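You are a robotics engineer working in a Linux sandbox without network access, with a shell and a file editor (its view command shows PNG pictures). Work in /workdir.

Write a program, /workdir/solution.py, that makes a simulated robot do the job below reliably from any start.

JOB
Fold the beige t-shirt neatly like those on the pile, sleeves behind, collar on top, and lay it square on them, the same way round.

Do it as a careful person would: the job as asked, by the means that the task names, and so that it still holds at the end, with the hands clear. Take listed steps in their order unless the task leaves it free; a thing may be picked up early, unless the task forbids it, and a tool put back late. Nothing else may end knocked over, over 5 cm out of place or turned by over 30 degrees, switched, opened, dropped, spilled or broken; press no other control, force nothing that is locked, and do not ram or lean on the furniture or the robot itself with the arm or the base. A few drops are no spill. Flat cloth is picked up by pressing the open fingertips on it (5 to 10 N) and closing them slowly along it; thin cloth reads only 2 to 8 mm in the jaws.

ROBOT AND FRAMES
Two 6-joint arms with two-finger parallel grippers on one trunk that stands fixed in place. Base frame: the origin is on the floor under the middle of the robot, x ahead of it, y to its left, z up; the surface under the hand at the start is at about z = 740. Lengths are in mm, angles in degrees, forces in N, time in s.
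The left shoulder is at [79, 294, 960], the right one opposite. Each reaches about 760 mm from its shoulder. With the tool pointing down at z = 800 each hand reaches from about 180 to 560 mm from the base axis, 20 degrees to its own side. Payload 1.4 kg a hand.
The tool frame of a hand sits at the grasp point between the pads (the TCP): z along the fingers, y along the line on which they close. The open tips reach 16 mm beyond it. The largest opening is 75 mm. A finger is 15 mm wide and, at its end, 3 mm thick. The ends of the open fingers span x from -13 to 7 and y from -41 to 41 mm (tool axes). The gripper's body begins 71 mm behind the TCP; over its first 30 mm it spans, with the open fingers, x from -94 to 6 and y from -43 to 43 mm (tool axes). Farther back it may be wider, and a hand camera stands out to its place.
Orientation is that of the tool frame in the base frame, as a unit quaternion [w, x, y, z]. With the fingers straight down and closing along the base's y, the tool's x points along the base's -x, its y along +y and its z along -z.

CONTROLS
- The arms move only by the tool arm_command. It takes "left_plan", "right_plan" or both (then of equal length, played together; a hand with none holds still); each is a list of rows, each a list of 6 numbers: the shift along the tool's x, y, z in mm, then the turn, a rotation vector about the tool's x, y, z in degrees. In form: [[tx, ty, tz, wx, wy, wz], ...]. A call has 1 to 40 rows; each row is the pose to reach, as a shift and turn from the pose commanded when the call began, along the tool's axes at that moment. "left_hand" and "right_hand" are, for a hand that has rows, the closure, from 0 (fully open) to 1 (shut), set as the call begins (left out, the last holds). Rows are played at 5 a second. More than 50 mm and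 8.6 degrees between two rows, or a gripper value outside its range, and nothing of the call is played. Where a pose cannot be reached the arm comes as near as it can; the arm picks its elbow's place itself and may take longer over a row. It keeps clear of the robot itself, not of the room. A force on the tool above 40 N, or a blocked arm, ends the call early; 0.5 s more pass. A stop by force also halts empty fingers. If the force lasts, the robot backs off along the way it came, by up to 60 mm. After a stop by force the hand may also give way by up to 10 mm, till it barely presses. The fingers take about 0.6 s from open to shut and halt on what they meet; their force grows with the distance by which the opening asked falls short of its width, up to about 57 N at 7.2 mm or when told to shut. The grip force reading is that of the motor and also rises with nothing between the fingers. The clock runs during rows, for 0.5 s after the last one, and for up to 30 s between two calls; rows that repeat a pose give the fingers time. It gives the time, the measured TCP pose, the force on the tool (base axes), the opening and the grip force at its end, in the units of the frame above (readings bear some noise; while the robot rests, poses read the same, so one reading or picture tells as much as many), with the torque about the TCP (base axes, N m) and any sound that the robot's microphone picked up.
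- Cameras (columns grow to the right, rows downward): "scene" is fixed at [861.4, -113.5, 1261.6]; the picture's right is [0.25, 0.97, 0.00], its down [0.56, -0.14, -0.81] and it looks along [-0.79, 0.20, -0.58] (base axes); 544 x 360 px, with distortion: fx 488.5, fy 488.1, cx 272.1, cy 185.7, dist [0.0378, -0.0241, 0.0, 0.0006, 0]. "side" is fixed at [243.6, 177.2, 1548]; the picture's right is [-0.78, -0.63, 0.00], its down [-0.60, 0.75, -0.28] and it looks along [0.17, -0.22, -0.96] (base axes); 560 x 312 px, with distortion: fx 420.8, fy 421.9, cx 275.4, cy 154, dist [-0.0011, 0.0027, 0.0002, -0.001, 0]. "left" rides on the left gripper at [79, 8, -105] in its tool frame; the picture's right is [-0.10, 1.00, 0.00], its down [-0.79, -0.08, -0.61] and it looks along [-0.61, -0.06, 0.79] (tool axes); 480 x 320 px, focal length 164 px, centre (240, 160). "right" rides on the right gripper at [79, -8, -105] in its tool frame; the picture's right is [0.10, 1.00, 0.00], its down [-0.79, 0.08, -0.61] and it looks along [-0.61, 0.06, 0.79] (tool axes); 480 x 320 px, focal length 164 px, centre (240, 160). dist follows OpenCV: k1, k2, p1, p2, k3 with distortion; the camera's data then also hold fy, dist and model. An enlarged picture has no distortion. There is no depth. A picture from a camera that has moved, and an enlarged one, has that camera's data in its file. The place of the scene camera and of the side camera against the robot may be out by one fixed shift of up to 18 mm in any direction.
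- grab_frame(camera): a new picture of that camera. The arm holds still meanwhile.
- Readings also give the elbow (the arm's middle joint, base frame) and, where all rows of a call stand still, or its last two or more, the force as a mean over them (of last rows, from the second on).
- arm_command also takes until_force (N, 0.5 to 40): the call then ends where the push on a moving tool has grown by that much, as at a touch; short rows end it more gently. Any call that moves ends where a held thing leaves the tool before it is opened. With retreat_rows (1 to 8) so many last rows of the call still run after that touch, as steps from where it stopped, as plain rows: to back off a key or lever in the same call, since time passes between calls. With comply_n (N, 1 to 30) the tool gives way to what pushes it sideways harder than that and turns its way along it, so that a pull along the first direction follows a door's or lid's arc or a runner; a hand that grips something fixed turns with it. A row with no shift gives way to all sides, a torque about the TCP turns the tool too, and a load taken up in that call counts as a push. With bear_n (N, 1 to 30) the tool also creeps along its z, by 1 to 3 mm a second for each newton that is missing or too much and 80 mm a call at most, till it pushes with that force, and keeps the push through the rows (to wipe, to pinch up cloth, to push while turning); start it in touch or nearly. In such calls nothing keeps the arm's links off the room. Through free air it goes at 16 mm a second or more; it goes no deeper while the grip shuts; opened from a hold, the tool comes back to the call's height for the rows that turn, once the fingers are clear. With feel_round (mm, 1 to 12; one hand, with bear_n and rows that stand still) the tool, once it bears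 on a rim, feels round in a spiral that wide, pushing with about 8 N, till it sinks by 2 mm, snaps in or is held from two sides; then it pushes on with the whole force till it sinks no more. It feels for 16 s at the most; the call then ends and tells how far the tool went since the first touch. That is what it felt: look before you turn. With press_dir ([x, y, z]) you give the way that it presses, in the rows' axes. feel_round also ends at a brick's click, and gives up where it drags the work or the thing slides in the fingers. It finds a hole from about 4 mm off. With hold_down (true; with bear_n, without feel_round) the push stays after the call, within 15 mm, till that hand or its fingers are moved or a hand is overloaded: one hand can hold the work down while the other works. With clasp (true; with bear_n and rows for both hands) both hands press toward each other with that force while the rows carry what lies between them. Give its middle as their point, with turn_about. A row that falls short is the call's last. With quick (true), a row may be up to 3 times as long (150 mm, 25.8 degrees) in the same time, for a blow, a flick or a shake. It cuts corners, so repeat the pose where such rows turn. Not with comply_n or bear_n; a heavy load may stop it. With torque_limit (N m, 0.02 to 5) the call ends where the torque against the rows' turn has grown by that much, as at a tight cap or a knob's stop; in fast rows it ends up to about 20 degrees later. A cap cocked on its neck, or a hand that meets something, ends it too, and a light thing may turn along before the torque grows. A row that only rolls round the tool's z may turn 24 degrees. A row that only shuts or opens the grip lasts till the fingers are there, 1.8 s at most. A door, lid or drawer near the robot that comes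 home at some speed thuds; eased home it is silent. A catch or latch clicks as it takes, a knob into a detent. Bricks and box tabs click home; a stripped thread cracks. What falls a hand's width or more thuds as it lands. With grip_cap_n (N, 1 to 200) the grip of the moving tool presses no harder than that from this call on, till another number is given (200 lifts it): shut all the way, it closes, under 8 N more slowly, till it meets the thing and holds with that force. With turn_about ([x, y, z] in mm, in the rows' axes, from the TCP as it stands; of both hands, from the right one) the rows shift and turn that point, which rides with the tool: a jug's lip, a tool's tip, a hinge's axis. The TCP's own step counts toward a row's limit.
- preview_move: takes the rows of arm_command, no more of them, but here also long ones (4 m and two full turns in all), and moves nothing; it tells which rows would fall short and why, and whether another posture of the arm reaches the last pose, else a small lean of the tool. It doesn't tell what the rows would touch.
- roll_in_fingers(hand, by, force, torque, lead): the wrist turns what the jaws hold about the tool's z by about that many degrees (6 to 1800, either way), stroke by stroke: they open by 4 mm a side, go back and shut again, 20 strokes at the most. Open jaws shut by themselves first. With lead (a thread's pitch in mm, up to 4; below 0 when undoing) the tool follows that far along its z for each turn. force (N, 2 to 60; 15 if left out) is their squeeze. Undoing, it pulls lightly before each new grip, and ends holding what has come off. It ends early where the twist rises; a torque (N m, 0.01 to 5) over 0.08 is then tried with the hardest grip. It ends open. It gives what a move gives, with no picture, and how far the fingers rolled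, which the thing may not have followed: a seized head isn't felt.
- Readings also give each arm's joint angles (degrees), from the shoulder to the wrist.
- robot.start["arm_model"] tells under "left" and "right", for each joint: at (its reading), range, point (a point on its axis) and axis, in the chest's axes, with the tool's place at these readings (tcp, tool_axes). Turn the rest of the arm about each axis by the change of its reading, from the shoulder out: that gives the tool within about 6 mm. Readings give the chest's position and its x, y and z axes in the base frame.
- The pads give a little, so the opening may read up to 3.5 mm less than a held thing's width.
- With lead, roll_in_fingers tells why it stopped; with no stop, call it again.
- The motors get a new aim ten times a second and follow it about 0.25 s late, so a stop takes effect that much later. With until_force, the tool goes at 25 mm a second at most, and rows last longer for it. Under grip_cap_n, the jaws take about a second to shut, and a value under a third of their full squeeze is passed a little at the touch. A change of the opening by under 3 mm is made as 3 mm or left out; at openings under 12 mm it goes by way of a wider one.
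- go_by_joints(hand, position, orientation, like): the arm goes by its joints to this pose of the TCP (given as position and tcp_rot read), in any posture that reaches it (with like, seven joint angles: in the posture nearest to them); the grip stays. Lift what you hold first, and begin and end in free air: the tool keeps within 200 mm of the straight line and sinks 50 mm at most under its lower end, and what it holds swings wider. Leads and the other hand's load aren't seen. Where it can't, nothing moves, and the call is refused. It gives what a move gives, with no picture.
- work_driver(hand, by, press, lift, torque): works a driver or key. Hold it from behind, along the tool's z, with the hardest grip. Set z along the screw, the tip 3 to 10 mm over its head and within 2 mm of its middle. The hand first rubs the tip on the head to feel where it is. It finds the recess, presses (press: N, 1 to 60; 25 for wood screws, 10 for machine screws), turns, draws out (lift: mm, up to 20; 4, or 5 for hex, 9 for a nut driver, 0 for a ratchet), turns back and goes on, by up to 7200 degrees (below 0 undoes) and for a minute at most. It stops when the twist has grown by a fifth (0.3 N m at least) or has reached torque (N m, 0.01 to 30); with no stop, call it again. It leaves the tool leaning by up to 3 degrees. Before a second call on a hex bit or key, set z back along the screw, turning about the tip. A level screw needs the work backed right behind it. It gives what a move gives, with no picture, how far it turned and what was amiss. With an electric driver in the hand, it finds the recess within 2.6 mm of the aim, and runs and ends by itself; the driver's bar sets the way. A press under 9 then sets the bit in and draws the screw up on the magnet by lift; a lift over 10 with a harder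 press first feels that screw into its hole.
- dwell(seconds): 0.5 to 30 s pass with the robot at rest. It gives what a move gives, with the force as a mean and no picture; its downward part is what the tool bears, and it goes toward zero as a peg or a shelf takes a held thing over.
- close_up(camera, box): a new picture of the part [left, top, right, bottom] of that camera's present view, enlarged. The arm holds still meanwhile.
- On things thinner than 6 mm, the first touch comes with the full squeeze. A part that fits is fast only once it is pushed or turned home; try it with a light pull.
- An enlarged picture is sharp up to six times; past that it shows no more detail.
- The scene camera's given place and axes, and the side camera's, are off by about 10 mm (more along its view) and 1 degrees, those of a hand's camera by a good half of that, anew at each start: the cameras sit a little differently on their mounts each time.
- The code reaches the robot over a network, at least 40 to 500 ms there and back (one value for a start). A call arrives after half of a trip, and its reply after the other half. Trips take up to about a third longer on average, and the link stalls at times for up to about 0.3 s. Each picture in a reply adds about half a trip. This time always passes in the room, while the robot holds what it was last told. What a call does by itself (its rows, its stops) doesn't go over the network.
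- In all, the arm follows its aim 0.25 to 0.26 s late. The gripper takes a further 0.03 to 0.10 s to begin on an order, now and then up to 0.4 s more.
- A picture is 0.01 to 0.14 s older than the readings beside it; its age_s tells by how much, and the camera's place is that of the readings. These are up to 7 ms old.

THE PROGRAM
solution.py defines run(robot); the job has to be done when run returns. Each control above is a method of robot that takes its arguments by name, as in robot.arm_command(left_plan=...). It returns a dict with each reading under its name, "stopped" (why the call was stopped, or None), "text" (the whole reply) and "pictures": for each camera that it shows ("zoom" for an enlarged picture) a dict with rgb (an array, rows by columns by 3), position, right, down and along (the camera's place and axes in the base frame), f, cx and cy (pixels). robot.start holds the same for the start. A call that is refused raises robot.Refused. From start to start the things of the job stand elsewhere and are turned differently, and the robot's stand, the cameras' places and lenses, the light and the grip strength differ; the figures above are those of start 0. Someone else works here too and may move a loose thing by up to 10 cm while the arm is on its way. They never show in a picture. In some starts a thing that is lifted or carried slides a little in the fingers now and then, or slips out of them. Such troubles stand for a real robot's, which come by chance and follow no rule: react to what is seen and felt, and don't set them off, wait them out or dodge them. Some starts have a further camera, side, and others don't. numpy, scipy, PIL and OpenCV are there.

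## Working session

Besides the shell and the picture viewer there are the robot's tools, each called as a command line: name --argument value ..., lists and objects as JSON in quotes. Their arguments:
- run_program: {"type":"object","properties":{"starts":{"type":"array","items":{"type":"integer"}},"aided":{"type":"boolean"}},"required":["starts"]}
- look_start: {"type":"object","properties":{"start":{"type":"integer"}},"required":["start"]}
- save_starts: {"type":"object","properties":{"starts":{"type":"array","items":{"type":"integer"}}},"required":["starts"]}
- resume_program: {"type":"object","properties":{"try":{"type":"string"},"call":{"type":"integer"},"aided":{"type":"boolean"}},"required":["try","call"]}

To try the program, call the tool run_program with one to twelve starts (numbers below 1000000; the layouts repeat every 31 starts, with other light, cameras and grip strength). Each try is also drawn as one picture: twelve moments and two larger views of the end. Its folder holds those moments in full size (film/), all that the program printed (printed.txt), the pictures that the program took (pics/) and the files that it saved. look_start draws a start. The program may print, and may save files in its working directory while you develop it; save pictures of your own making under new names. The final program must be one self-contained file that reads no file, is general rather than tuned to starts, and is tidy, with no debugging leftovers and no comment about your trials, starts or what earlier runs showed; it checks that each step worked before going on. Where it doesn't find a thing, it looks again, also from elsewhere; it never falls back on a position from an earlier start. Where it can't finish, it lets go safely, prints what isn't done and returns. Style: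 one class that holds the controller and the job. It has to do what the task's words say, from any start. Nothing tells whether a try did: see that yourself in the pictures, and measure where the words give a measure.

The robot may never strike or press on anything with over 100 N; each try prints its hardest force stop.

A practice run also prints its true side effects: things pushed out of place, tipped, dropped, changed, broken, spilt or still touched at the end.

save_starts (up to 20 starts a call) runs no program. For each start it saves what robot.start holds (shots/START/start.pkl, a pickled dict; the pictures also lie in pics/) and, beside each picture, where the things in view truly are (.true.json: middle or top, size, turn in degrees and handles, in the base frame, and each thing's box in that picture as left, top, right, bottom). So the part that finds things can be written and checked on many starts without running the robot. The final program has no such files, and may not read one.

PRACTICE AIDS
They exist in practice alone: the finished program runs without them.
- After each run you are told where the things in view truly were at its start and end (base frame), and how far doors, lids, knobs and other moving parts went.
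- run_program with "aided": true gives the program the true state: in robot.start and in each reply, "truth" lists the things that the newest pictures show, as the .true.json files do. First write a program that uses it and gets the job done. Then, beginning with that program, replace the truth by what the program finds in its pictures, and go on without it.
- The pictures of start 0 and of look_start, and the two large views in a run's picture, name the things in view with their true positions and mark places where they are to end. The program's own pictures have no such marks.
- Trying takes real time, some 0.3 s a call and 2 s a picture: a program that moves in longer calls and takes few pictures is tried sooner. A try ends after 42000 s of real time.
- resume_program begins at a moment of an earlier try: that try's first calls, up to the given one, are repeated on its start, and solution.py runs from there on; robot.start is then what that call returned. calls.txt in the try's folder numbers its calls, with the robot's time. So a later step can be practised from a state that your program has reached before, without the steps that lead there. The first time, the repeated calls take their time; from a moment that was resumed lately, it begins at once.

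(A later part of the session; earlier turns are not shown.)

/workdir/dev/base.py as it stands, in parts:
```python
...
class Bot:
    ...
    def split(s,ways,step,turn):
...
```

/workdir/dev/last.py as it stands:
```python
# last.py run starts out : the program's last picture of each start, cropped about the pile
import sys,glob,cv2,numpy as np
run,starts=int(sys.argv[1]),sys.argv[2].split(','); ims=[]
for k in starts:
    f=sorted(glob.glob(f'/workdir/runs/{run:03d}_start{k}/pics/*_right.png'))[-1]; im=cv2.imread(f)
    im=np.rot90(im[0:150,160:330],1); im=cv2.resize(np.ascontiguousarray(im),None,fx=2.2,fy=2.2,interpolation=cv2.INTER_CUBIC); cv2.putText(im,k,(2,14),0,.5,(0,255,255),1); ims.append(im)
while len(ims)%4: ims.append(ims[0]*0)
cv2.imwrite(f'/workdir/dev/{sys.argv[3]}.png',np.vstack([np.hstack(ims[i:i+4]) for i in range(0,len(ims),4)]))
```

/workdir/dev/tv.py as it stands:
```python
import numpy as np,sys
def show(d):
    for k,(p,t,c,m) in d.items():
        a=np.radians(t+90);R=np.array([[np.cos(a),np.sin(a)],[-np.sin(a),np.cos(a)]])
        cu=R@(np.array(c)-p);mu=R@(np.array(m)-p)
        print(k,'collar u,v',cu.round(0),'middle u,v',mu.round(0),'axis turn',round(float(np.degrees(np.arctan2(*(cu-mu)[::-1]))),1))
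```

View /workdir/dev/a.png

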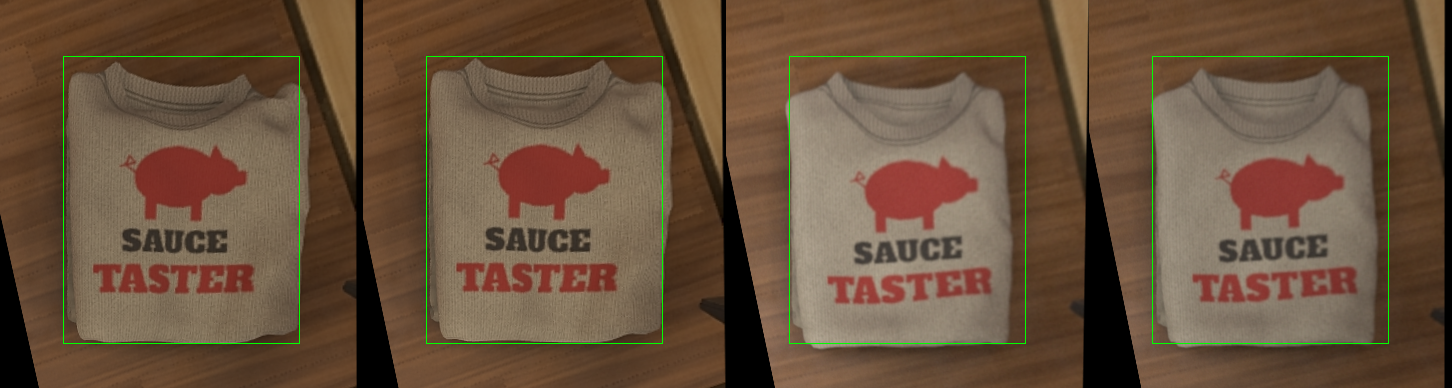

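run_program --starts '[167,168,169,170,171,172,173,174,177,178,187,190]'

```text
start 167: the program ran to its end; ended at 242 s after 147 calls; force stops 0; side effects: none; picture: runs/063_start167/film.png
truly, at the start (base frame, mm): beige t-shirt middle [494.0, 53.0, 742.0], its own corners (two of the hem, then the upper outer ends) [[315.0, -168.0, 742.0], [227.0, 153.0, 742.0], [538.0, 327.0, 743.0], [671.0, -160.0, 743.0]], the middle of its top edge [690.0, 107.0, 742.0], 100% lying open; folded beige t-shirt middle [506.0, -359.0, 771.0], turned -71.0 degrees; folded beige t-shirt middle [505.0, -349.0, 750.0], turned -74.0 degrees; water pan middle [230.0, 458.0, 772.0], turned -75.0 degrees; side handle middle [444.0, 470.0, 762.0], turned -75.0 degrees; lid knob middle [343.0, 499.0, 757.0], turned -75.0 degrees; handle rest middle [438.0, 494.0, 750.0], turned -75.0 degrees; side handle middle [431.0, 518.0, 762.0], turned -75.0 degrees
truly, at the end (base frame, mm): beige t-shirt middle [491.0, -358.0, 793.0], its own corners (two of the hem, then the upper outer ends) [[568.0, -296.0, 783.0], [577.0, -388.0, 796.0], [493.0, -308.0, 790.0], [540.0, -389.0, 783.0]], the middle of its top edge [605.0, -317.0, 783.0], 30% lying open; water pan middle [230.0, 458.0, 772.0], turned -75.0 degrees; side handle middle [444.0, 470.0, 762.0], turned -75.0 degrees; side handle middle [431.0, 518.0, 762.0], turned -75.0 degrees; fire door middle [148.0, 594.0, 784.0], turned -75.0 degrees; handle rest middle [438.0, 494.0, 750.0], turned -75.0 degrees; folded beige t-shirt middle [506.0, -359.0, 771.0], turned -71.0 degrees; folded beige t-shirt middle [505.0, -349.0, 750.0], turned -74.0 degrees; parts stand middle [123.0, 678.0, 763.0],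 turned -75.0 degrees
Done: the shirt lies folded on the pile; its edges are within 6 mm of the pile's, its collar within 8 mm of the middle.

start 168: the program ran to its end; ended at 291 s after 149 calls; force stops 0; side effects: none; picture: runs/063_start168/film.png
truly, at the start (base frame, mm): beige t-shirt middle [459.0, -53.0, 742.0], its own corners (two of the hem, then the upper outer ends) [[279.0, -274.0, 742.0], [191.0, 47.0, 742.0], [503.0, 221.0, 743.0], [636.0, -266.0, 743.0]], the middle of its top edge [654.0, 1.0, 742.0], 100% lying open; side handle middle [409.0, 364.0, 762.0], turned -75.0 degrees; folded beige t-shirt middle [498.0, -443.0, 771.0], turned -66.0 degrees; folded beige t-shirt middle [498.0, -433.0, 750.0], turned -69.0 degrees; water pan middle [194.0, 352.0, 772.0], turned -75.0 degrees; lid knob middle [307.0, 393.0, 757.0], turned -75.0 degrees; handle rest middle [402.0, 388.0, 750.0], turned -75.0 degrees; side handle middle [396.0, 412.0, 762.0], turned -75.0 degrees
truly, at the end (base frame, mm): beige t-shirt middle [481.0, -442.0, 793.0], its own corners (two of the hem, then the upper outer ends) [[518.0, -395.0, 796.0], [552.0, -465.0, 796.0], [477.0, -390.0, 795.0], [535.0, -469.0, 782.0]], the middle of its top edge [593.0, -392.0, 783.0], 30% lying open; lid knob middle [307.0, 393.0, 757.0], turned -75.0 degrees; side handle middle [396.0, 412.0, 762.0], turned -75.0 degrees; water pan middle [194.0, 352.0, 772.0], turned -75.0 degrees; smoker lid middle [314.0, 540.0, 775.0], turned -75.0 degrees; side handle middle [409.0, 364.0, 762.0], turned -75.0 degrees; fire door middle [112.0, 488.0, 784.0], turned -75.0 degrees; handle rest middle [402.0, 388.0, 750.0], turned -75.0 degrees; folded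 beige t-shirt middle [498.0, -443.0, 771.0], turned -66.0 degrees; folded beige t-shirt middle [498.0, -433.0, 750.0], turned -69.0 degrees; parts stand middle [88.0, 572.0, 763.0], turned -75.0 degrees; leaflet middle [606.0, 605.0, 873.0], turned -75.0 degrees
Done: the shirt lies folded on the pile; its edges are within 12 mm of the pile's, its collar within 10 mm of the middle.

start 169: the program ran to its end; ended at 252 s after 149 calls; force stops 0; side effects: none; picture: runs/063_start169/film.png
truly, at the start (base frame, mm): beige t-shirt middle [459.0, 18.0, 742.0], its own corners (two of the hem, then the upper outer ends) [[279.0, -204.0, 742.0], [191.0, 118.0, 742.0], [503.0, 292.0, 743.0], [636.0, -195.0, 743.0]], the middle of its top edge [654.0, 72.0, 742.0], 100% lying open; side handle middle [409.0, 435.0, 762.0], turned -75.0 degrees; lid knob middle [307.0, 464.0, 757.0], turned -75.0 degrees; water pan middle [194.0, 423.0, 772.0], turned -75.0 degrees; handle rest middle [402.0, 459.0, 750.0], turned -75.0 degrees; side handle middle [396.0, 483.0, 762.0], turned -75.0 degrees; folded beige t-shirt middle [467.0, -370.0, 771.0], turned -74.0 degrees; folded beige t-shirt middle [466.0, -360.0, 750.0], turned -77.0 degrees
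truly, at the end (base frame, mm): beige t-shirt middle [454.0, -375.0, 793.0], its own corners (two of the hem, then the upper outer ends) [[529.0, -321.0, 783.0], [542.0, -422.0, 792.0], [463.0, -316.0, 792.0], [501.0, -406.0, 782.0]], the middle of its top edge [573.0, -349.0, 783.0], 29% lying open; water pan middle [194.0, 423.0, 772.0], turned -75.0 degrees; lid knob middle [307.0, 464.0, 757.0], turned -75.0 degrees; side handle middle [409.0, 435.0, 762.0], turned -75.0 degrees; side handle middle [396.0, 483.0, 762.0], turned -75.0 degrees; fire door middle [112.0, 558.0, 784.0], turned -75.0 degrees; handle rest middle [402.0, 459.0, 750.0], turned -75.0 degrees; smoker lid middle [314.0, 611.0, 775.0], turned -75.0 degrees; folded beige t-shirt middle [467.0, -370.0, 771.0], turned -74.0 degrees; folded beige t-shirt middle [466.0, -360.0, 750.0], turned -77.0 degrees; parts stand middle [88.0, 642.0, 763.0], turned -75.0 degrees
Done: the shirt lies folded on the pile; its edges are within 4 mm of the pile's, its collar within 2 mm of the middle.

start 170: the program ran to its end; ended at 292 s after 149 calls; force stops 0; side effects: none; picture: runs/063_start170/film.png
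truly, at the start (base frame, mm): beige t-shirt middle [459.0, 18.0, 742.0], its own corners (two of the hem, then the upper outer ends) [[279.0, -204.0, 742.0], [191.0, 118.0, 742.0], [503.0, 292.0, 743.0], [636.0, -195.0, 743.0]], the middle of its top edge [654.0, 72.0, 742.0], 100% lying open; side handle middle [409.0, 435.0, 762.0], turned -75.0 degrees; water pan middle [194.0, 423.0, 772.0], turned -75.0 degrees; lid knob middle [307.0, 464.0, 757.0], turned -75.0 degrees; handle rest middle [402.0, 459.0, 750.0], turned -75.0 degrees; folded beige t-shirt middle [519.0, -383.0, 771.0], turned -62.0 degrees; folded beige t-shirt middle [521.0, -376.0, 750.0], turned -65.0 degrees; side handle middle [396.0, 483.0, 762.0], turned -75.0 degrees
truly, at the end (base frame, mm): beige t-shirt middle [501.0, -385.0, 793.0], its own corners (two of the hem, then the upper outer ends) [[566.0, -304.0, 785.0], [584.0, -408.0, 794.0], [500.0, -331.0, 791.0], [550.0, -417.0, 782.0]], the middle of its top edge [609.0, -330.0, 783.0], 29% lying open; lid knob middle [307.0, 464.0, 757.0], turned -75.0 degrees; water pan middle [194.0, 423.0, 772.0], turned -75.0 degrees; side handle middle [409.0, 435.0, 762.0], turned -75.0 degrees; handle rest middle [402.0, 459.0, 750.0], turned -75.0 degrees; fire door middle [112.0, 558.0, 784.0], turned -75.0 degrees; folded beige t-shirt middle [519.0, -383.0, 771.0], turned -62.0 degrees; folded beige t-shirt middle [521.0, -376.0, 750.0], turned -65.0 degrees; parts stand middle [88.0, 642.0, 763.0], turned -75.0 degrees; leaflet middle [606.0, 675.0, 873.0], turned -75.0 degrees
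Done: the shirt lies folded on the pile; its edges are within 6 mm of the pile's, its collar within 8 mm of the middle.

start 171: the program ran to its end; ended at 264 s after 146 calls; force stops 0; side effects: none; picture: runs/063_start171/film.png
truly, at the start (base frame, mm): beige t-shirt middle [530.0, 89.0, 742.0], its own corners (two of the hem, then the upper outer ends) [[350.0, -133.0, 742.0], [262.0, 188.0, 742.0], [574.0, 363.0, 743.0], [707.0, -124.0, 743.0]], the middle of its top edge [725.0, 142.0, 742.0], 100% lying open; water pan middle [265.0, 493.0, 772.0], turned -75.0 degrees; side handle middle [480.0, 505.0, 762.0], turned -75.0 degrees; lid knob middle [378.0, 535.0, 757.0], turned -75.0 degrees; folded beige t-shirt middle [551.0, -345.0, 771.0], turned -85.0 degrees; folded beige t-shirt middle [552.0, -338.0, 750.0], turned -87.0 degrees; handle rest middle [473.0, 530.0, 750.0], turned -75.0 degrees; side handle middle [466.0, 554.0, 762.0], turned -75.0 degrees
truly, at the end (base frame, mm): beige t-shirt middle [530.0, -341.0, 793.0], its own corners (two of the hem, then the upper outer ends) [[617.0, -306.0, 785.0], [602.0, -398.0, 795.0], [545.0, -282.0, 791.0], [575.0, -390.0, 782.0]], the middle of its top edge [650.0, -337.0, 783.0], 29% lying open; water pan middle [265.0, 493.0, 772.0], turned -75.0 degrees; lid knob middle [378.0, 535.0, 757.0], turned -75.0 degrees; fire door middle [183.0, 629.0, 784.0], turned -75.0 degrees; side handle middle [480.0, 505.0, 762.0], turned -75.0 degrees; handle rest middle [473.0, 530.0, 750.0], turned -75.0 degrees; smoker lid middle [385.0, 682.0, 775.0], turned -75.0 degrees; folded beige t-shirt middle [551.0, -345.0, 771.0], turned -85.0 degrees; folded beige t-shirt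 middle [552.0, -338.0, 750.0], turned -87.0 degrees; parts stand middle [158.0, 713.0, 763.0], turned -75.0 degrees
Done: the shirt lies folded on the pile; its edges are within 10 mm of the pile's, its collar within 4 mm of the middle.

start 172: the program ran to its end; ended at 254 s after 149 calls; force stops 0; side effects: none; picture: runs/063_start172/film.png
truly, at the start (base frame, mm): beige t-shirt middle [459.0, 89.0, 742.0], its own corners (two of the hem, then the upper outer ends) [[279.0, -133.0, 742.0], [191.0, 188.0, 742.0], [503.0, 363.0, 743.0], [636.0, -124.0, 743.0]], the middle of its top edge [654.0, 142.0, 742.0], 100% lying open; side handle middle [409.0, 505.0, 762.0], turned -75.0 degrees; water pan middle [194.0, 493.0, 772.0], turned -75.0 degrees; lid knob middle [307.0, 535.0, 757.0], turned -75.0 degrees; handle rest middle [402.0, 530.0, 750.0], turned -75.0 degrees; side handle middle [396.0, 554.0, 762.0], turned -75.0 degrees; folded beige t-shirt middle [489.0, -321.0, 771.0], turned -64.0 degrees; folded beige t-shirt middle [489.0, -312.0, 750.0], turned -67.0 degrees
truly, at the end (base frame, mm): beige t-shirt middle [474.0, -321.0, 794.0], its own corners (two of the hem, then the upper outer ends) [[516.0, -248.0, 787.0], [548.0, -356.0, 800.0], [472.0, -264.0, 797.0], [523.0, -341.0, 783.0]], the middle of its top edge [587.0, -275.0, 783.0], 30% lying open; water pan middle [194.0, 493.0, 772.0], turned -75.0 degrees; lid knob middle [307.0, 535.0, 757.0], turned -75.0 degrees; side handle middle [409.0, 505.0, 762.0], turned -75.0 degrees; side handle middle [396.0, 554.0, 762.0], turned -75.0 degrees; handle rest middle [402.0, 530.0, 750.0], turned -75.0 degrees; fire door middle [112.0, 629.0, 784.0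], turned -75.0 degrees; folded beige t-shirt middle [489.0, -321.0, 771.0], turned -64.0 degrees; folded beige t-shirt middle [489.0, -312.0, 750.0], turned -67.0 degrees; smoker lid middle [314.0, 682.0, 775.0], turned -75.0 degrees; parts stand middle [88.0, 713.0, 763.0], turned -75.0 degrees
Done: the shirt lies folded on the pile; its edges are within 6 mm of the pile's, its collar within 2 mm of the middle.

start 173: the program ran to its end; ended at 270 s after 167 calls; force stops 0; side effects: none; picture: runs/063_start173/film.png
truly, at the start (base frame, mm): beige t-shirt middle [459.0, -53.0, 742.0], its own corners (two of the hem, then the upper outer ends) [[279.0, -274.0, 742.0], [191.0, 47.0, 742.0], [503.0, 221.0, 743.0], [636.0, -266.0, 743.0]], the middle of its top edge [654.0, 1.0, 742.0], 100% lying open; side handle middle [409.0, 364.0, 762.0], turned -75.0 degrees; water pan middle [194.0, 352.0, 772.0], turned -75.0 degrees; lid knob middle [307.0, 393.0, 757.0], turned -75.0 degrees; handle rest middle [402.0, 388.0, 750.0], turned -75.0 degrees; side handle middle [396.0, 412.0, 762.0], turned -75.0 degrees; folded beige t-shirt middle [487.0, -465.0, 771.0], turned -85.0 degrees; folded beige t-shirt middle [488.0, -458.0, 750.0], turned -87.0 degrees
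truly, at the end (base frame, mm): beige t-shirt middle [472.0, -470.0, 794.0], its own corners (two of the hem, then the upper outer ends) [[544.0, -440.0, 794.0], [533.0, -517.0, 792.0], [495.0, -409.0, 795.0], [503.0, -511.0, 782.0]], the middle of its top edge [594.0, -466.0, 783.0], 29% lying open; lid knob middle [307.0, 393.0, 757.0], turned -75.0 degrees; water pan middle [194.0, 352.0, 772.0], turned -75.0 degrees; smoker lid middle [314.0, 540.0, 775.0], turned -75.0 degrees; side handle middle [396.0, 412.0, 762.0], turned -75.0 degrees; fire door middle [112.0, 488.0, 784.0], turned -75.0 degrees; side handle middle [409.0, 364.0, 762.0], turned -75.0 degrees; handle rest middle [402.0, 388.0, 750.0], turned -75.0 degrees; folded beige t-shirt middle [487.0, -465.0, 771.0], turned -85.0 degrees; parts stand middle [88.0, 572.0, 763.0], turned -75.0 degrees; folded beige t-shirt middle [488.0, -458.0, 750.0], turned -87.0 degrees; leaflet middle [606.0, 605.0, 873.0], turned -75.0 degrees
Done: the shirt lies folded on the pile; its edges are within 8 mm of the pile's, its collar within 8 mm of the middle.

start 174: the program ran to its end; ended at 248 s after 147 calls; force stops 0; side effects: none; picture: runs/063_start174/film.png
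truly, at the start (base frame, mm): beige t-shirt middle [494.0, 53.0, 742.0], its own corners (two of the hem, then the upper outer ends) [[315.0, -168.0, 742.0], [227.0, 153.0, 742.0], [538.0, 327.0, 743.0], [671.0, -160.0, 743.0]], the middle of its top edge [690.0, 107.0, 742.0], 100% lying open; side handle middle [444.0, 470.0, 762.0], turned -75.0 degrees; water pan middle [230.0, 458.0, 772.0], turned -75.0 degrees; lid knob middle [343.0, 499.0, 757.0], turned -75.0 degrees; handle rest middle [438.0, 494.0, 750.0], turned -75.0 degrees; folded beige t-shirt middle [546.0, -358.0, 771.0], turned -72.0 degrees; folded beige t-shirt middle [546.0, -349.0, 750.0], turned -75.0 degrees; side handle middle [431.0, 518.0, 762.0], turned -75.0 degrees
truly, at the end (base frame, mm): beige t-shirt middle [528.0, -360.0, 793.0], its own corners (two of the hem, then the upper outer ends) [[604.0, -308.0, 786.0], [606.0, -391.0, 792.0], [515.0, -313.0, 795.0], [583.0, -395.0, 782.0]], the middle of its top edge [645.0, -327.0, 783.0], 29% lying open; water pan middle [230.0, 458.0, 772.0], turned -75.0 degrees; lid knob middle [343.0, 499.0, 757.0], turned -75.0 degrees; side handle middle [444.0, 470.0, 762.0], turned -75.0 degrees; side handle middle [431.0, 518.0, 762.0], turned -75.0 degrees; handle rest middle [438.0, 494.0, 750.0], turned -75.0 degrees; fire door middle [148.0, 594.0, 784.0], turned -75.0 degrees; smoker lid middle [349.0, 646.0, 775.0], turned -75.0 degrees; folded beige t-shirt middle [546.0, -358.0, 771.0], turned -72.0 degrees; folded beige t-shirt middle [546.0, -349.0, 750.0], turned -75.0 degrees; parts stand middle [123.0, 678.0, 763.0], turned -75.0 degrees
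Done: the shirt lies folded on the pile; its edges are within 6 mm of the pile's, its collar within 2 mm of the middle.

start 177: the program ran to its end; ended at 270 s after 149 calls; force stops 0; side effects: none; picture: runs/063_start177/film.png
truly, at the start (base frame, mm): beige t-shirt middle [459.0, -53.0, 742.0], its own corners (two of the hem, then the upper outer ends) [[279.0, -274.0, 742.0], [191.0, 47.0, 742.0], [503.0, 221.0, 743.0], [636.0, -266.0, 743.0]], the middle of its top edge [654.0, 1.0, 742.0], 100% lying open; side handle middle [409.0, 364.0, 762.0], turned -75.0 degrees; water pan middle [194.0, 352.0, 772.0], turned -75.0 degrees; lid knob middle [307.0, 393.0, 757.0], turned -75.0 degrees; handle rest middle [402.0, 388.0, 750.0], turned -75.0 degrees; side handle middle [396.0, 412.0, 762.0], turned -75.0 degrees; folded beige t-shirt middle [473.0, -506.0, 771.0], turned -92.0 degrees; folded beige t-shirt middle [475.0, -501.0, 750.0], turned -94.0 degrees; fire door middle [112.0, 488.0, 784.0], turned -75.0 degrees
truly, at the end (base frame, mm): beige t-shirt middle [457.0, -499.0, 793.0], its own corners (two of the hem, then the upper outer ends) [[551.0, -464.0, 788.0], [508.0, -559.0, 796.0], [490.0, -439.0, 791.0], [498.0, -551.0, 782.0]], the middle of its top edge [579.0, -507.0, 783.0], 29% lying open; lid knob middle [307.0, 393.0, 757.0], turned -75.0 degrees; water pan middle [194.0, 352.0, 772.0], turned -75.0 degrees; smoker lid middle [314.0, 540.0, 775.0], turned -75.0 degrees; side handle middle [396.0, 412.0, 762.0], turned -75.0 degrees; side handle middle [409.0, 364.0, 762.0], turned -75.0 degrees; fire door middle [112.0, 488.0, 784.0], turned -75.0 degrees; handle rest middle [402.0, 388.0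, 750.0], turned -75.0 degrees; folded beige t-shirt middle [473.0, -506.0, 771.0], turned -92.0 degrees; folded beige t-shirt middle [475.0, -501.0, 750.0], turned -94.0 degrees; parts stand middle [88.0, 572.0, 763.0], turned -75.0 degrees; leaflet middle [606.0, 605.0, 873.0], turned -75.0 degrees
Done: the shirt lies folded on the pile; its edges are within 12 mm of the pile's, its collar within 2 mm of the middle.

start 178: the program ran to its end; ended at 243 s after 146 calls; force stops 0; side effects: none; picture: runs/063_start178/film.png
truly, at the start (base frame, mm): beige t-shirt middle [459.0, -53.0, 742.0], its own corners (two of the hem, then the upper outer ends) [[279.0, -274.0, 742.0], [191.0, 47.0, 742.0], [503.0, 221.0, 743.0], [636.0, -266.0, 743.0]], the middle of its top edge [654.0, 1.0, 742.0], 100% lying open; side handle middle [409.0, 364.0, 762.0], turned -75.0 degrees; water pan middle [194.0, 352.0, 772.0], turned -75.0 degrees; lid knob middle [307.0, 393.0, 757.0], turned -75.0 degrees; handle rest middle [402.0, 388.0, 750.0], turned -75.0 degrees; side handle middle [396.0, 412.0, 762.0], turned -75.0 degrees; folded beige t-shirt middle [551.0, -476.0, 771.0], turned -100.0 degrees; folded beige t-shirt middle [554.0, -472.0, 750.0], turned -102.0 degrees
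truly, at the end (base frame, mm): beige t-shirt middle [538.0, -470.0, 793.0], its own corners (two of the hem, then the upper outer ends) [[632.0, -458.0, 792.0], [589.0, -546.0, 791.0], [572.0, -419.0, 791.0], [568.0, -529.0, 782.0]], the middle of its top edge [656.0, -496.0, 783.0], 28% lying open; lid knob middle [307.0, 393.0, 757.0], turned -75.0 degrees; water pan middle [194.0, 352.0, 772.0], turned -75.0 degrees; fire door middle [112.0, 488.0, 784.0], turned -75.0 degrees; side handle middle [409.0, 364.0, 762.0], turned -75.0 degrees; handle rest middle [402.0, 388.0, 750.0], turned -75.0 degrees; parts stand middle [88.0, 572.0, 763.0], turned -75.0 degrees; folded beige t-shirt middle [551.0, -476.0, 771.0], turned -100.0 degrees; folded beige t-shirt middle [554.0, -472.0, 750.0], turned -102.0 degrees; leaflet middle [606.0, 605.0, 873.0], turned -75.0 degrees
Done: the shirt lies folded on the pile; its edges are within 2 mm of the pile's, its collar within 4 mm of the middle.

start 187: the program ran to its end; ended at 256 s after 146 calls; force stops 0; side effects: none; picture: runs/063_start187/film.png
truly, at the start (base frame, mm): beige t-shirt middle [494.0, 124.0, 742.0], its own corners (two of the hem, then the upper outer ends) [[315.0, -98.0, 742.0], [227.0, 224.0, 742.0], [538.0, 398.0, 743.0], [671.0, -89.0, 743.0]], the middle of its top edge [690.0, 178.0, 742.0], 100% lying open; folded beige t-shirt middle [508.0, -275.0, 771.0], turned -81.0 degrees; folded beige t-shirt middle [509.0, -267.0, 750.0], turned -84.0 degrees; water pan middle [230.0, 529.0, 772.0], turned -75.0 degrees; side handle middle [444.0, 541.0, 762.0], turned -75.0 degrees; lid knob middle [343.0, 570.0, 757.0], turned -75.0 degrees; handle rest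 middle [438.0, 565.0, 750.0], turned -75.0 degrees; side handle middle [431.0, 589.0, 762.0], turned -75.0 degrees
truly, at the end (base frame, mm): beige t-shirt middle [484.0, -266.0, 794.0], its own corners (two of the hem, then the upper outer ends) [[566.0, -232.0, 787.0], [548.0, -308.0, 795.0], [498.0, -202.0, 797.0], [530.0, -321.0, 782.0]], the middle of its top edge [605.0, -248.0, 783.0], 27% lying open; water pan middle [230.0, 529.0, 772.0], turned -75.0 degrees; folded beige t-shirt middle [508.0, -275.0, 771.0], turned -81.0 degrees; folded beige t-shirt middle [509.0, -267.0, 750.0], turned -84.0 degrees; smoker lid middle [349.0, 717.0, 775.0], turned -75.0 degrees
Done: the shirt lies folded on the pile; its edges are within 14 mm of the pile's, its collar within 18 mm of the middle.

start 190: the program ran to its end; ended at 258 s after 155 calls; force stops 0; side effects: none; picture: runs/063_start190/film.png
truly, at the start (base frame, mm): beige t-shirt middle [459.0, -53.0, 742.0], its own corners (two of the hem, then the upper outer ends) [[279.0, -274.0, 742.0], [191.0, 47.0, 742.0], [503.0, 221.0, 743.0], [636.0, -266.0, 743.0]], the middle of its top edge [654.0, 1.0, 742.0], 100% lying open; water pan middle [194.0, 352.0, 772.0], turned -75.0 degrees; side handle middle [409.0, 364.0, 762.0], turned -75.0 degrees; lid knob middle [307.0, 393.0, 757.0], turned -75.0 degrees; folded beige t-shirt middle [515.0, -498.0, 771.0], turned -94.0 degrees; folded beige t-shirt middle [518.0, -493.0, 750.0], turned -96.0 degrees; handle rest middle [402.0, 388.0, 750.0], turned -75.0 degrees; side handle middle [396.0, 412.0, 762.0], turned -75.0 degrees
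truly, at the end (base frame, mm): beige t-shirt middle [502.0, -491.0, 795.0], its own corners (two of the hem, then the upper outer ends) [[559.0, -487.0, 788.0], [556.0, -544.0, 795.0], [519.0, -432.0, 796.0], [542.0, -547.0, 782.0]], the middle of its top edge [618.0, -510.0, 784.0], 27% lying open; water pan middle [194.0, 352.0, 772.0], turned -75.0 degrees; smoker lid middle [314.0, 540.0, 775.0], turned -75.0 degrees; folded beige t-shirt middle [515.0, -498.0, 771.0], turned -94.0 degrees; folded beige t-shirt middle [518.0, -493.0, 750.0], turned -96.0 degrees; leaflet middle [606.0, 605.0, 873.0], turned -75.0 degrees
Done: the shirt lies folded on the pile; its edges are within 8 mm of the pile's, its collar within 2 mm of the middle.
```

```bash
cd /workdir && cmp solution.py dev/sol_061.py && cmp solution.py runs/063_start190/solution.py; python3 dev/last.py 063 167,168,169,170,171,172,173,174,177,178,187,190 a; for k in 167 173 190; do echo $k $(grep -c grab_frame runs/063_start$k/calls.txt) $(grep -c preview runs/063_start$k/calls.txt) $(tail -22 runs/063_start$k/calls.txt | awk '{printf "%s ", substr($4,1,1)}'); done; cd dev && python3 - <<'E'
from tv import show
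show({167:((506,-359),-71,(605,-317),(491,-358)),168:((498,-443),-66,(593,-392),(481,-442)),169:((467,-370),-74,(573,-349),(454,-375)),
170:((519,-383),-62,(609,-330),(501,-385)),171:((551,-345),-85,(650,-337),(530,-341)),172:((489,-321),-64,(587,-275),(474,-321)),
173:((487,-465),-85,(594,-466),(472,-470)),174:((546,-358),-72,(645,-327),(528,-360)),177:((473,-506),-92,(579,-507),(457,-499)),
178:((551,-476),-100,(656,-496),(538,-470)),187:((508,-275),-81,(605,-248),(484,-266)),190:((515,-498),-94,(618,-510),(502,-491))})
E
```

```text
167 49 4 a a a a g a a a a a a a a a a a g a g a a a
173 53 10 a a a a g a a a a a a a a a a a g a g a a a
190 50 6 a a a a a a a a a a g a a a a a g a g a a a
167 collar u,v [107.   7.] middle u,v [-14.   6.] axis turn 0.8
168 collar u,v [108.   8.] middle u,v [-15.   8.] axis turn 0.1
169 collar u,v [108.  -9.] middle u,v [-14.  -1.] axis turn -3.7
170 collar u,v [104.   5.] middle u,v [-17.   7.] axis turn -1.0
171 collar u,v [99. -1.] middle u,v [-21.   6.] axis turn -3.1
172 collar u,v [108.  -2.] middle u,v [-13.   7.] axis turn -3.8
173 collar u,v [107. -10.] middle u,v [-15.  -4.] axis turn -3.1
174 collar u,v [104.  -1.] middle u,v [-18.   4.] axis turn -2.2
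177 collar u,v [106.   3.] middle u,v [-16.   6.] axis turn -1.8
178 collar u,v [107.  -1.] middle u,v [-14.   4.] axis turn -2.4
187 collar u,v [100.  11.] middle u,v [-22.  13.] axis turn -0.5
190 collar u,v [104.  -5.] middle u,v [-13.   6.] axis turn -5.3
```

View /workdir/dev/a.png

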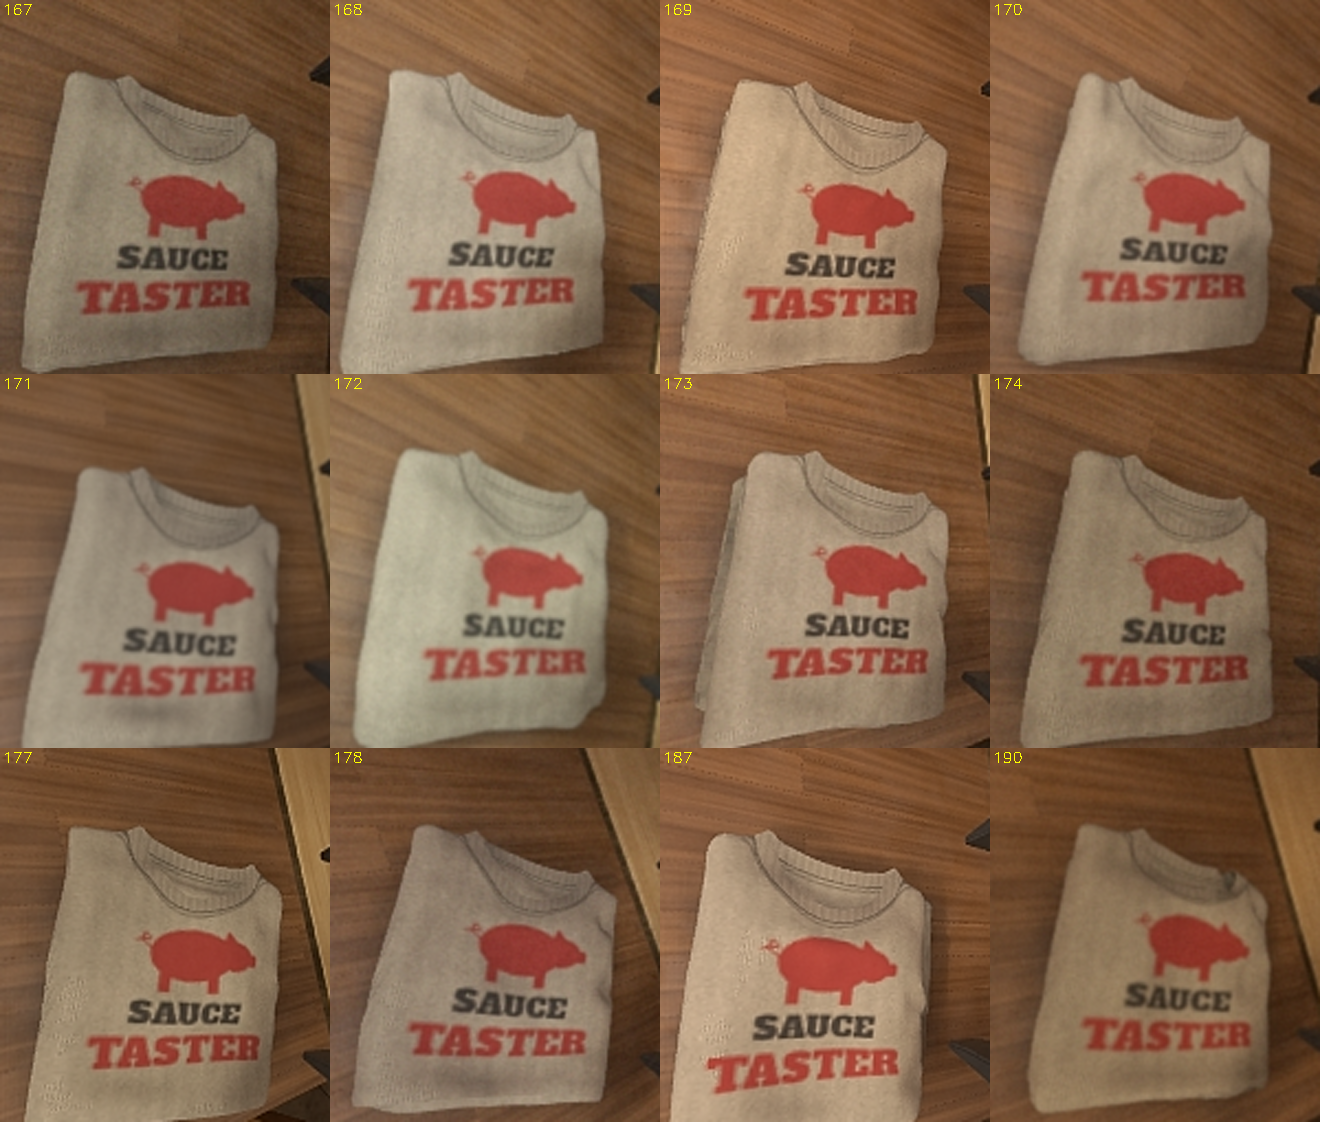

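```bash
cd /workdir && for k in 169 173; do awk '{printf "%s", substr($4,1,1)}' runs/063_start$k/calls.txt; echo; done; python3 - <<'E'
import glob,cv2,numpy as np,json
fs=sorted(f for f in glob.glob('/workdir/runs/063_start173/pics/*.png') if not f.split('/')[-1].startswith('000'))
print(len(fs),[f.split('/')[-1][:-4] for f in fs[28:44]])
ims=[]
for f in fs[29:37]:
    i=cv2.resize(cv2.imread(f),(330,220),interpolation=cv2.INTER_AREA); cv2.putText(i,f.split('/')[-1],(2,14),0,.5,(0,255,255),1); ims.append(i)
cv2.imwrite('/workdir/dev/b.png',np.vstack([np.hstack(ims[i:i+4]) for i in (0,4)]))
E
```

```text
aggaagagagagagaagagagagagaagagagagagagaagagagagagagaagagagagagaappppapaggaaapaggaggaaaaaaagaagaagaaaaaaaaagaagaagagagagagagaaaaaaaagaaaaaaaaaaagagaaa
aggaagagagagagaagagagagagaagagagagagagaagagagagagagaagagagagagaappppapaggaaaagaagaapppapaggaaapaggaggaaaaaaagaagaagaaaaaaaaagaagaagagagagagagaaaaaaaagaaaaaaaaaaagagaaa
53 ['076_right', '088_right', '089_left', '095_right', '099_left', '109_right', '110_left', '118_right', '119_left', '121_right', '122_left', '132_right', '135_left', '139_left', '151_left', '154_right']
```

View /workdir/dev/b.png

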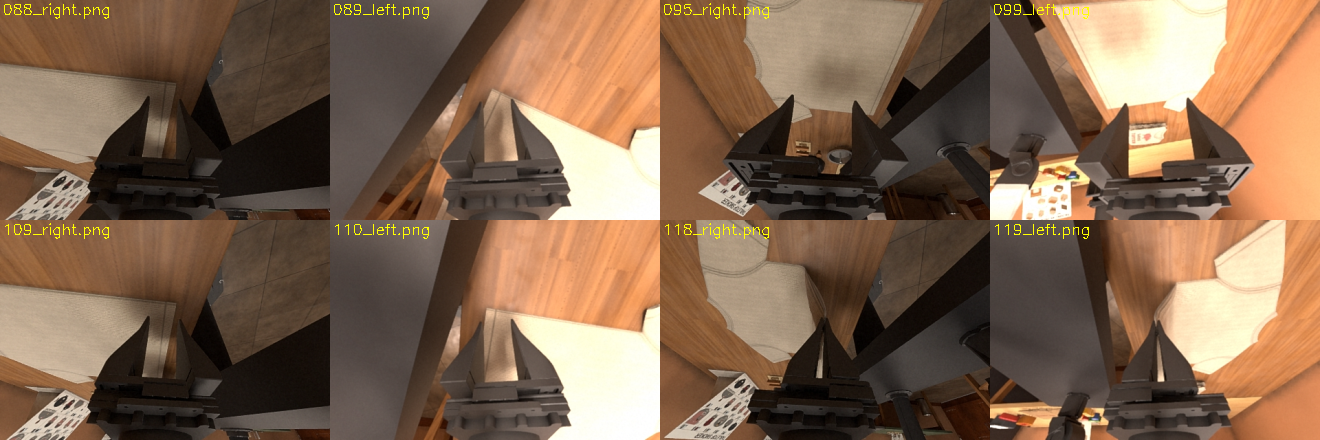

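```bash
cd /workdir && cmp solution.py runs/063_start190/solution.py && echo same_as_tested; grep -nE 'open\(|pickle|truth|imwrite|#D|#F|print\(|^class |^import|^from' solution.py; python3 -m pyflakes solution.py 2>/dev/null; python3 -c "import ast;ast.parse(open('solution.py').read());print('parses')"
```

```text
same_as_tested
7:import re
9:import cv2
10:import numpy as np
11:from scipy.optimize import least_squares
12:from scipy.spatial.transform import Rotation
139:class ShirtFolder:
1005:        print(outcome)
parses
```

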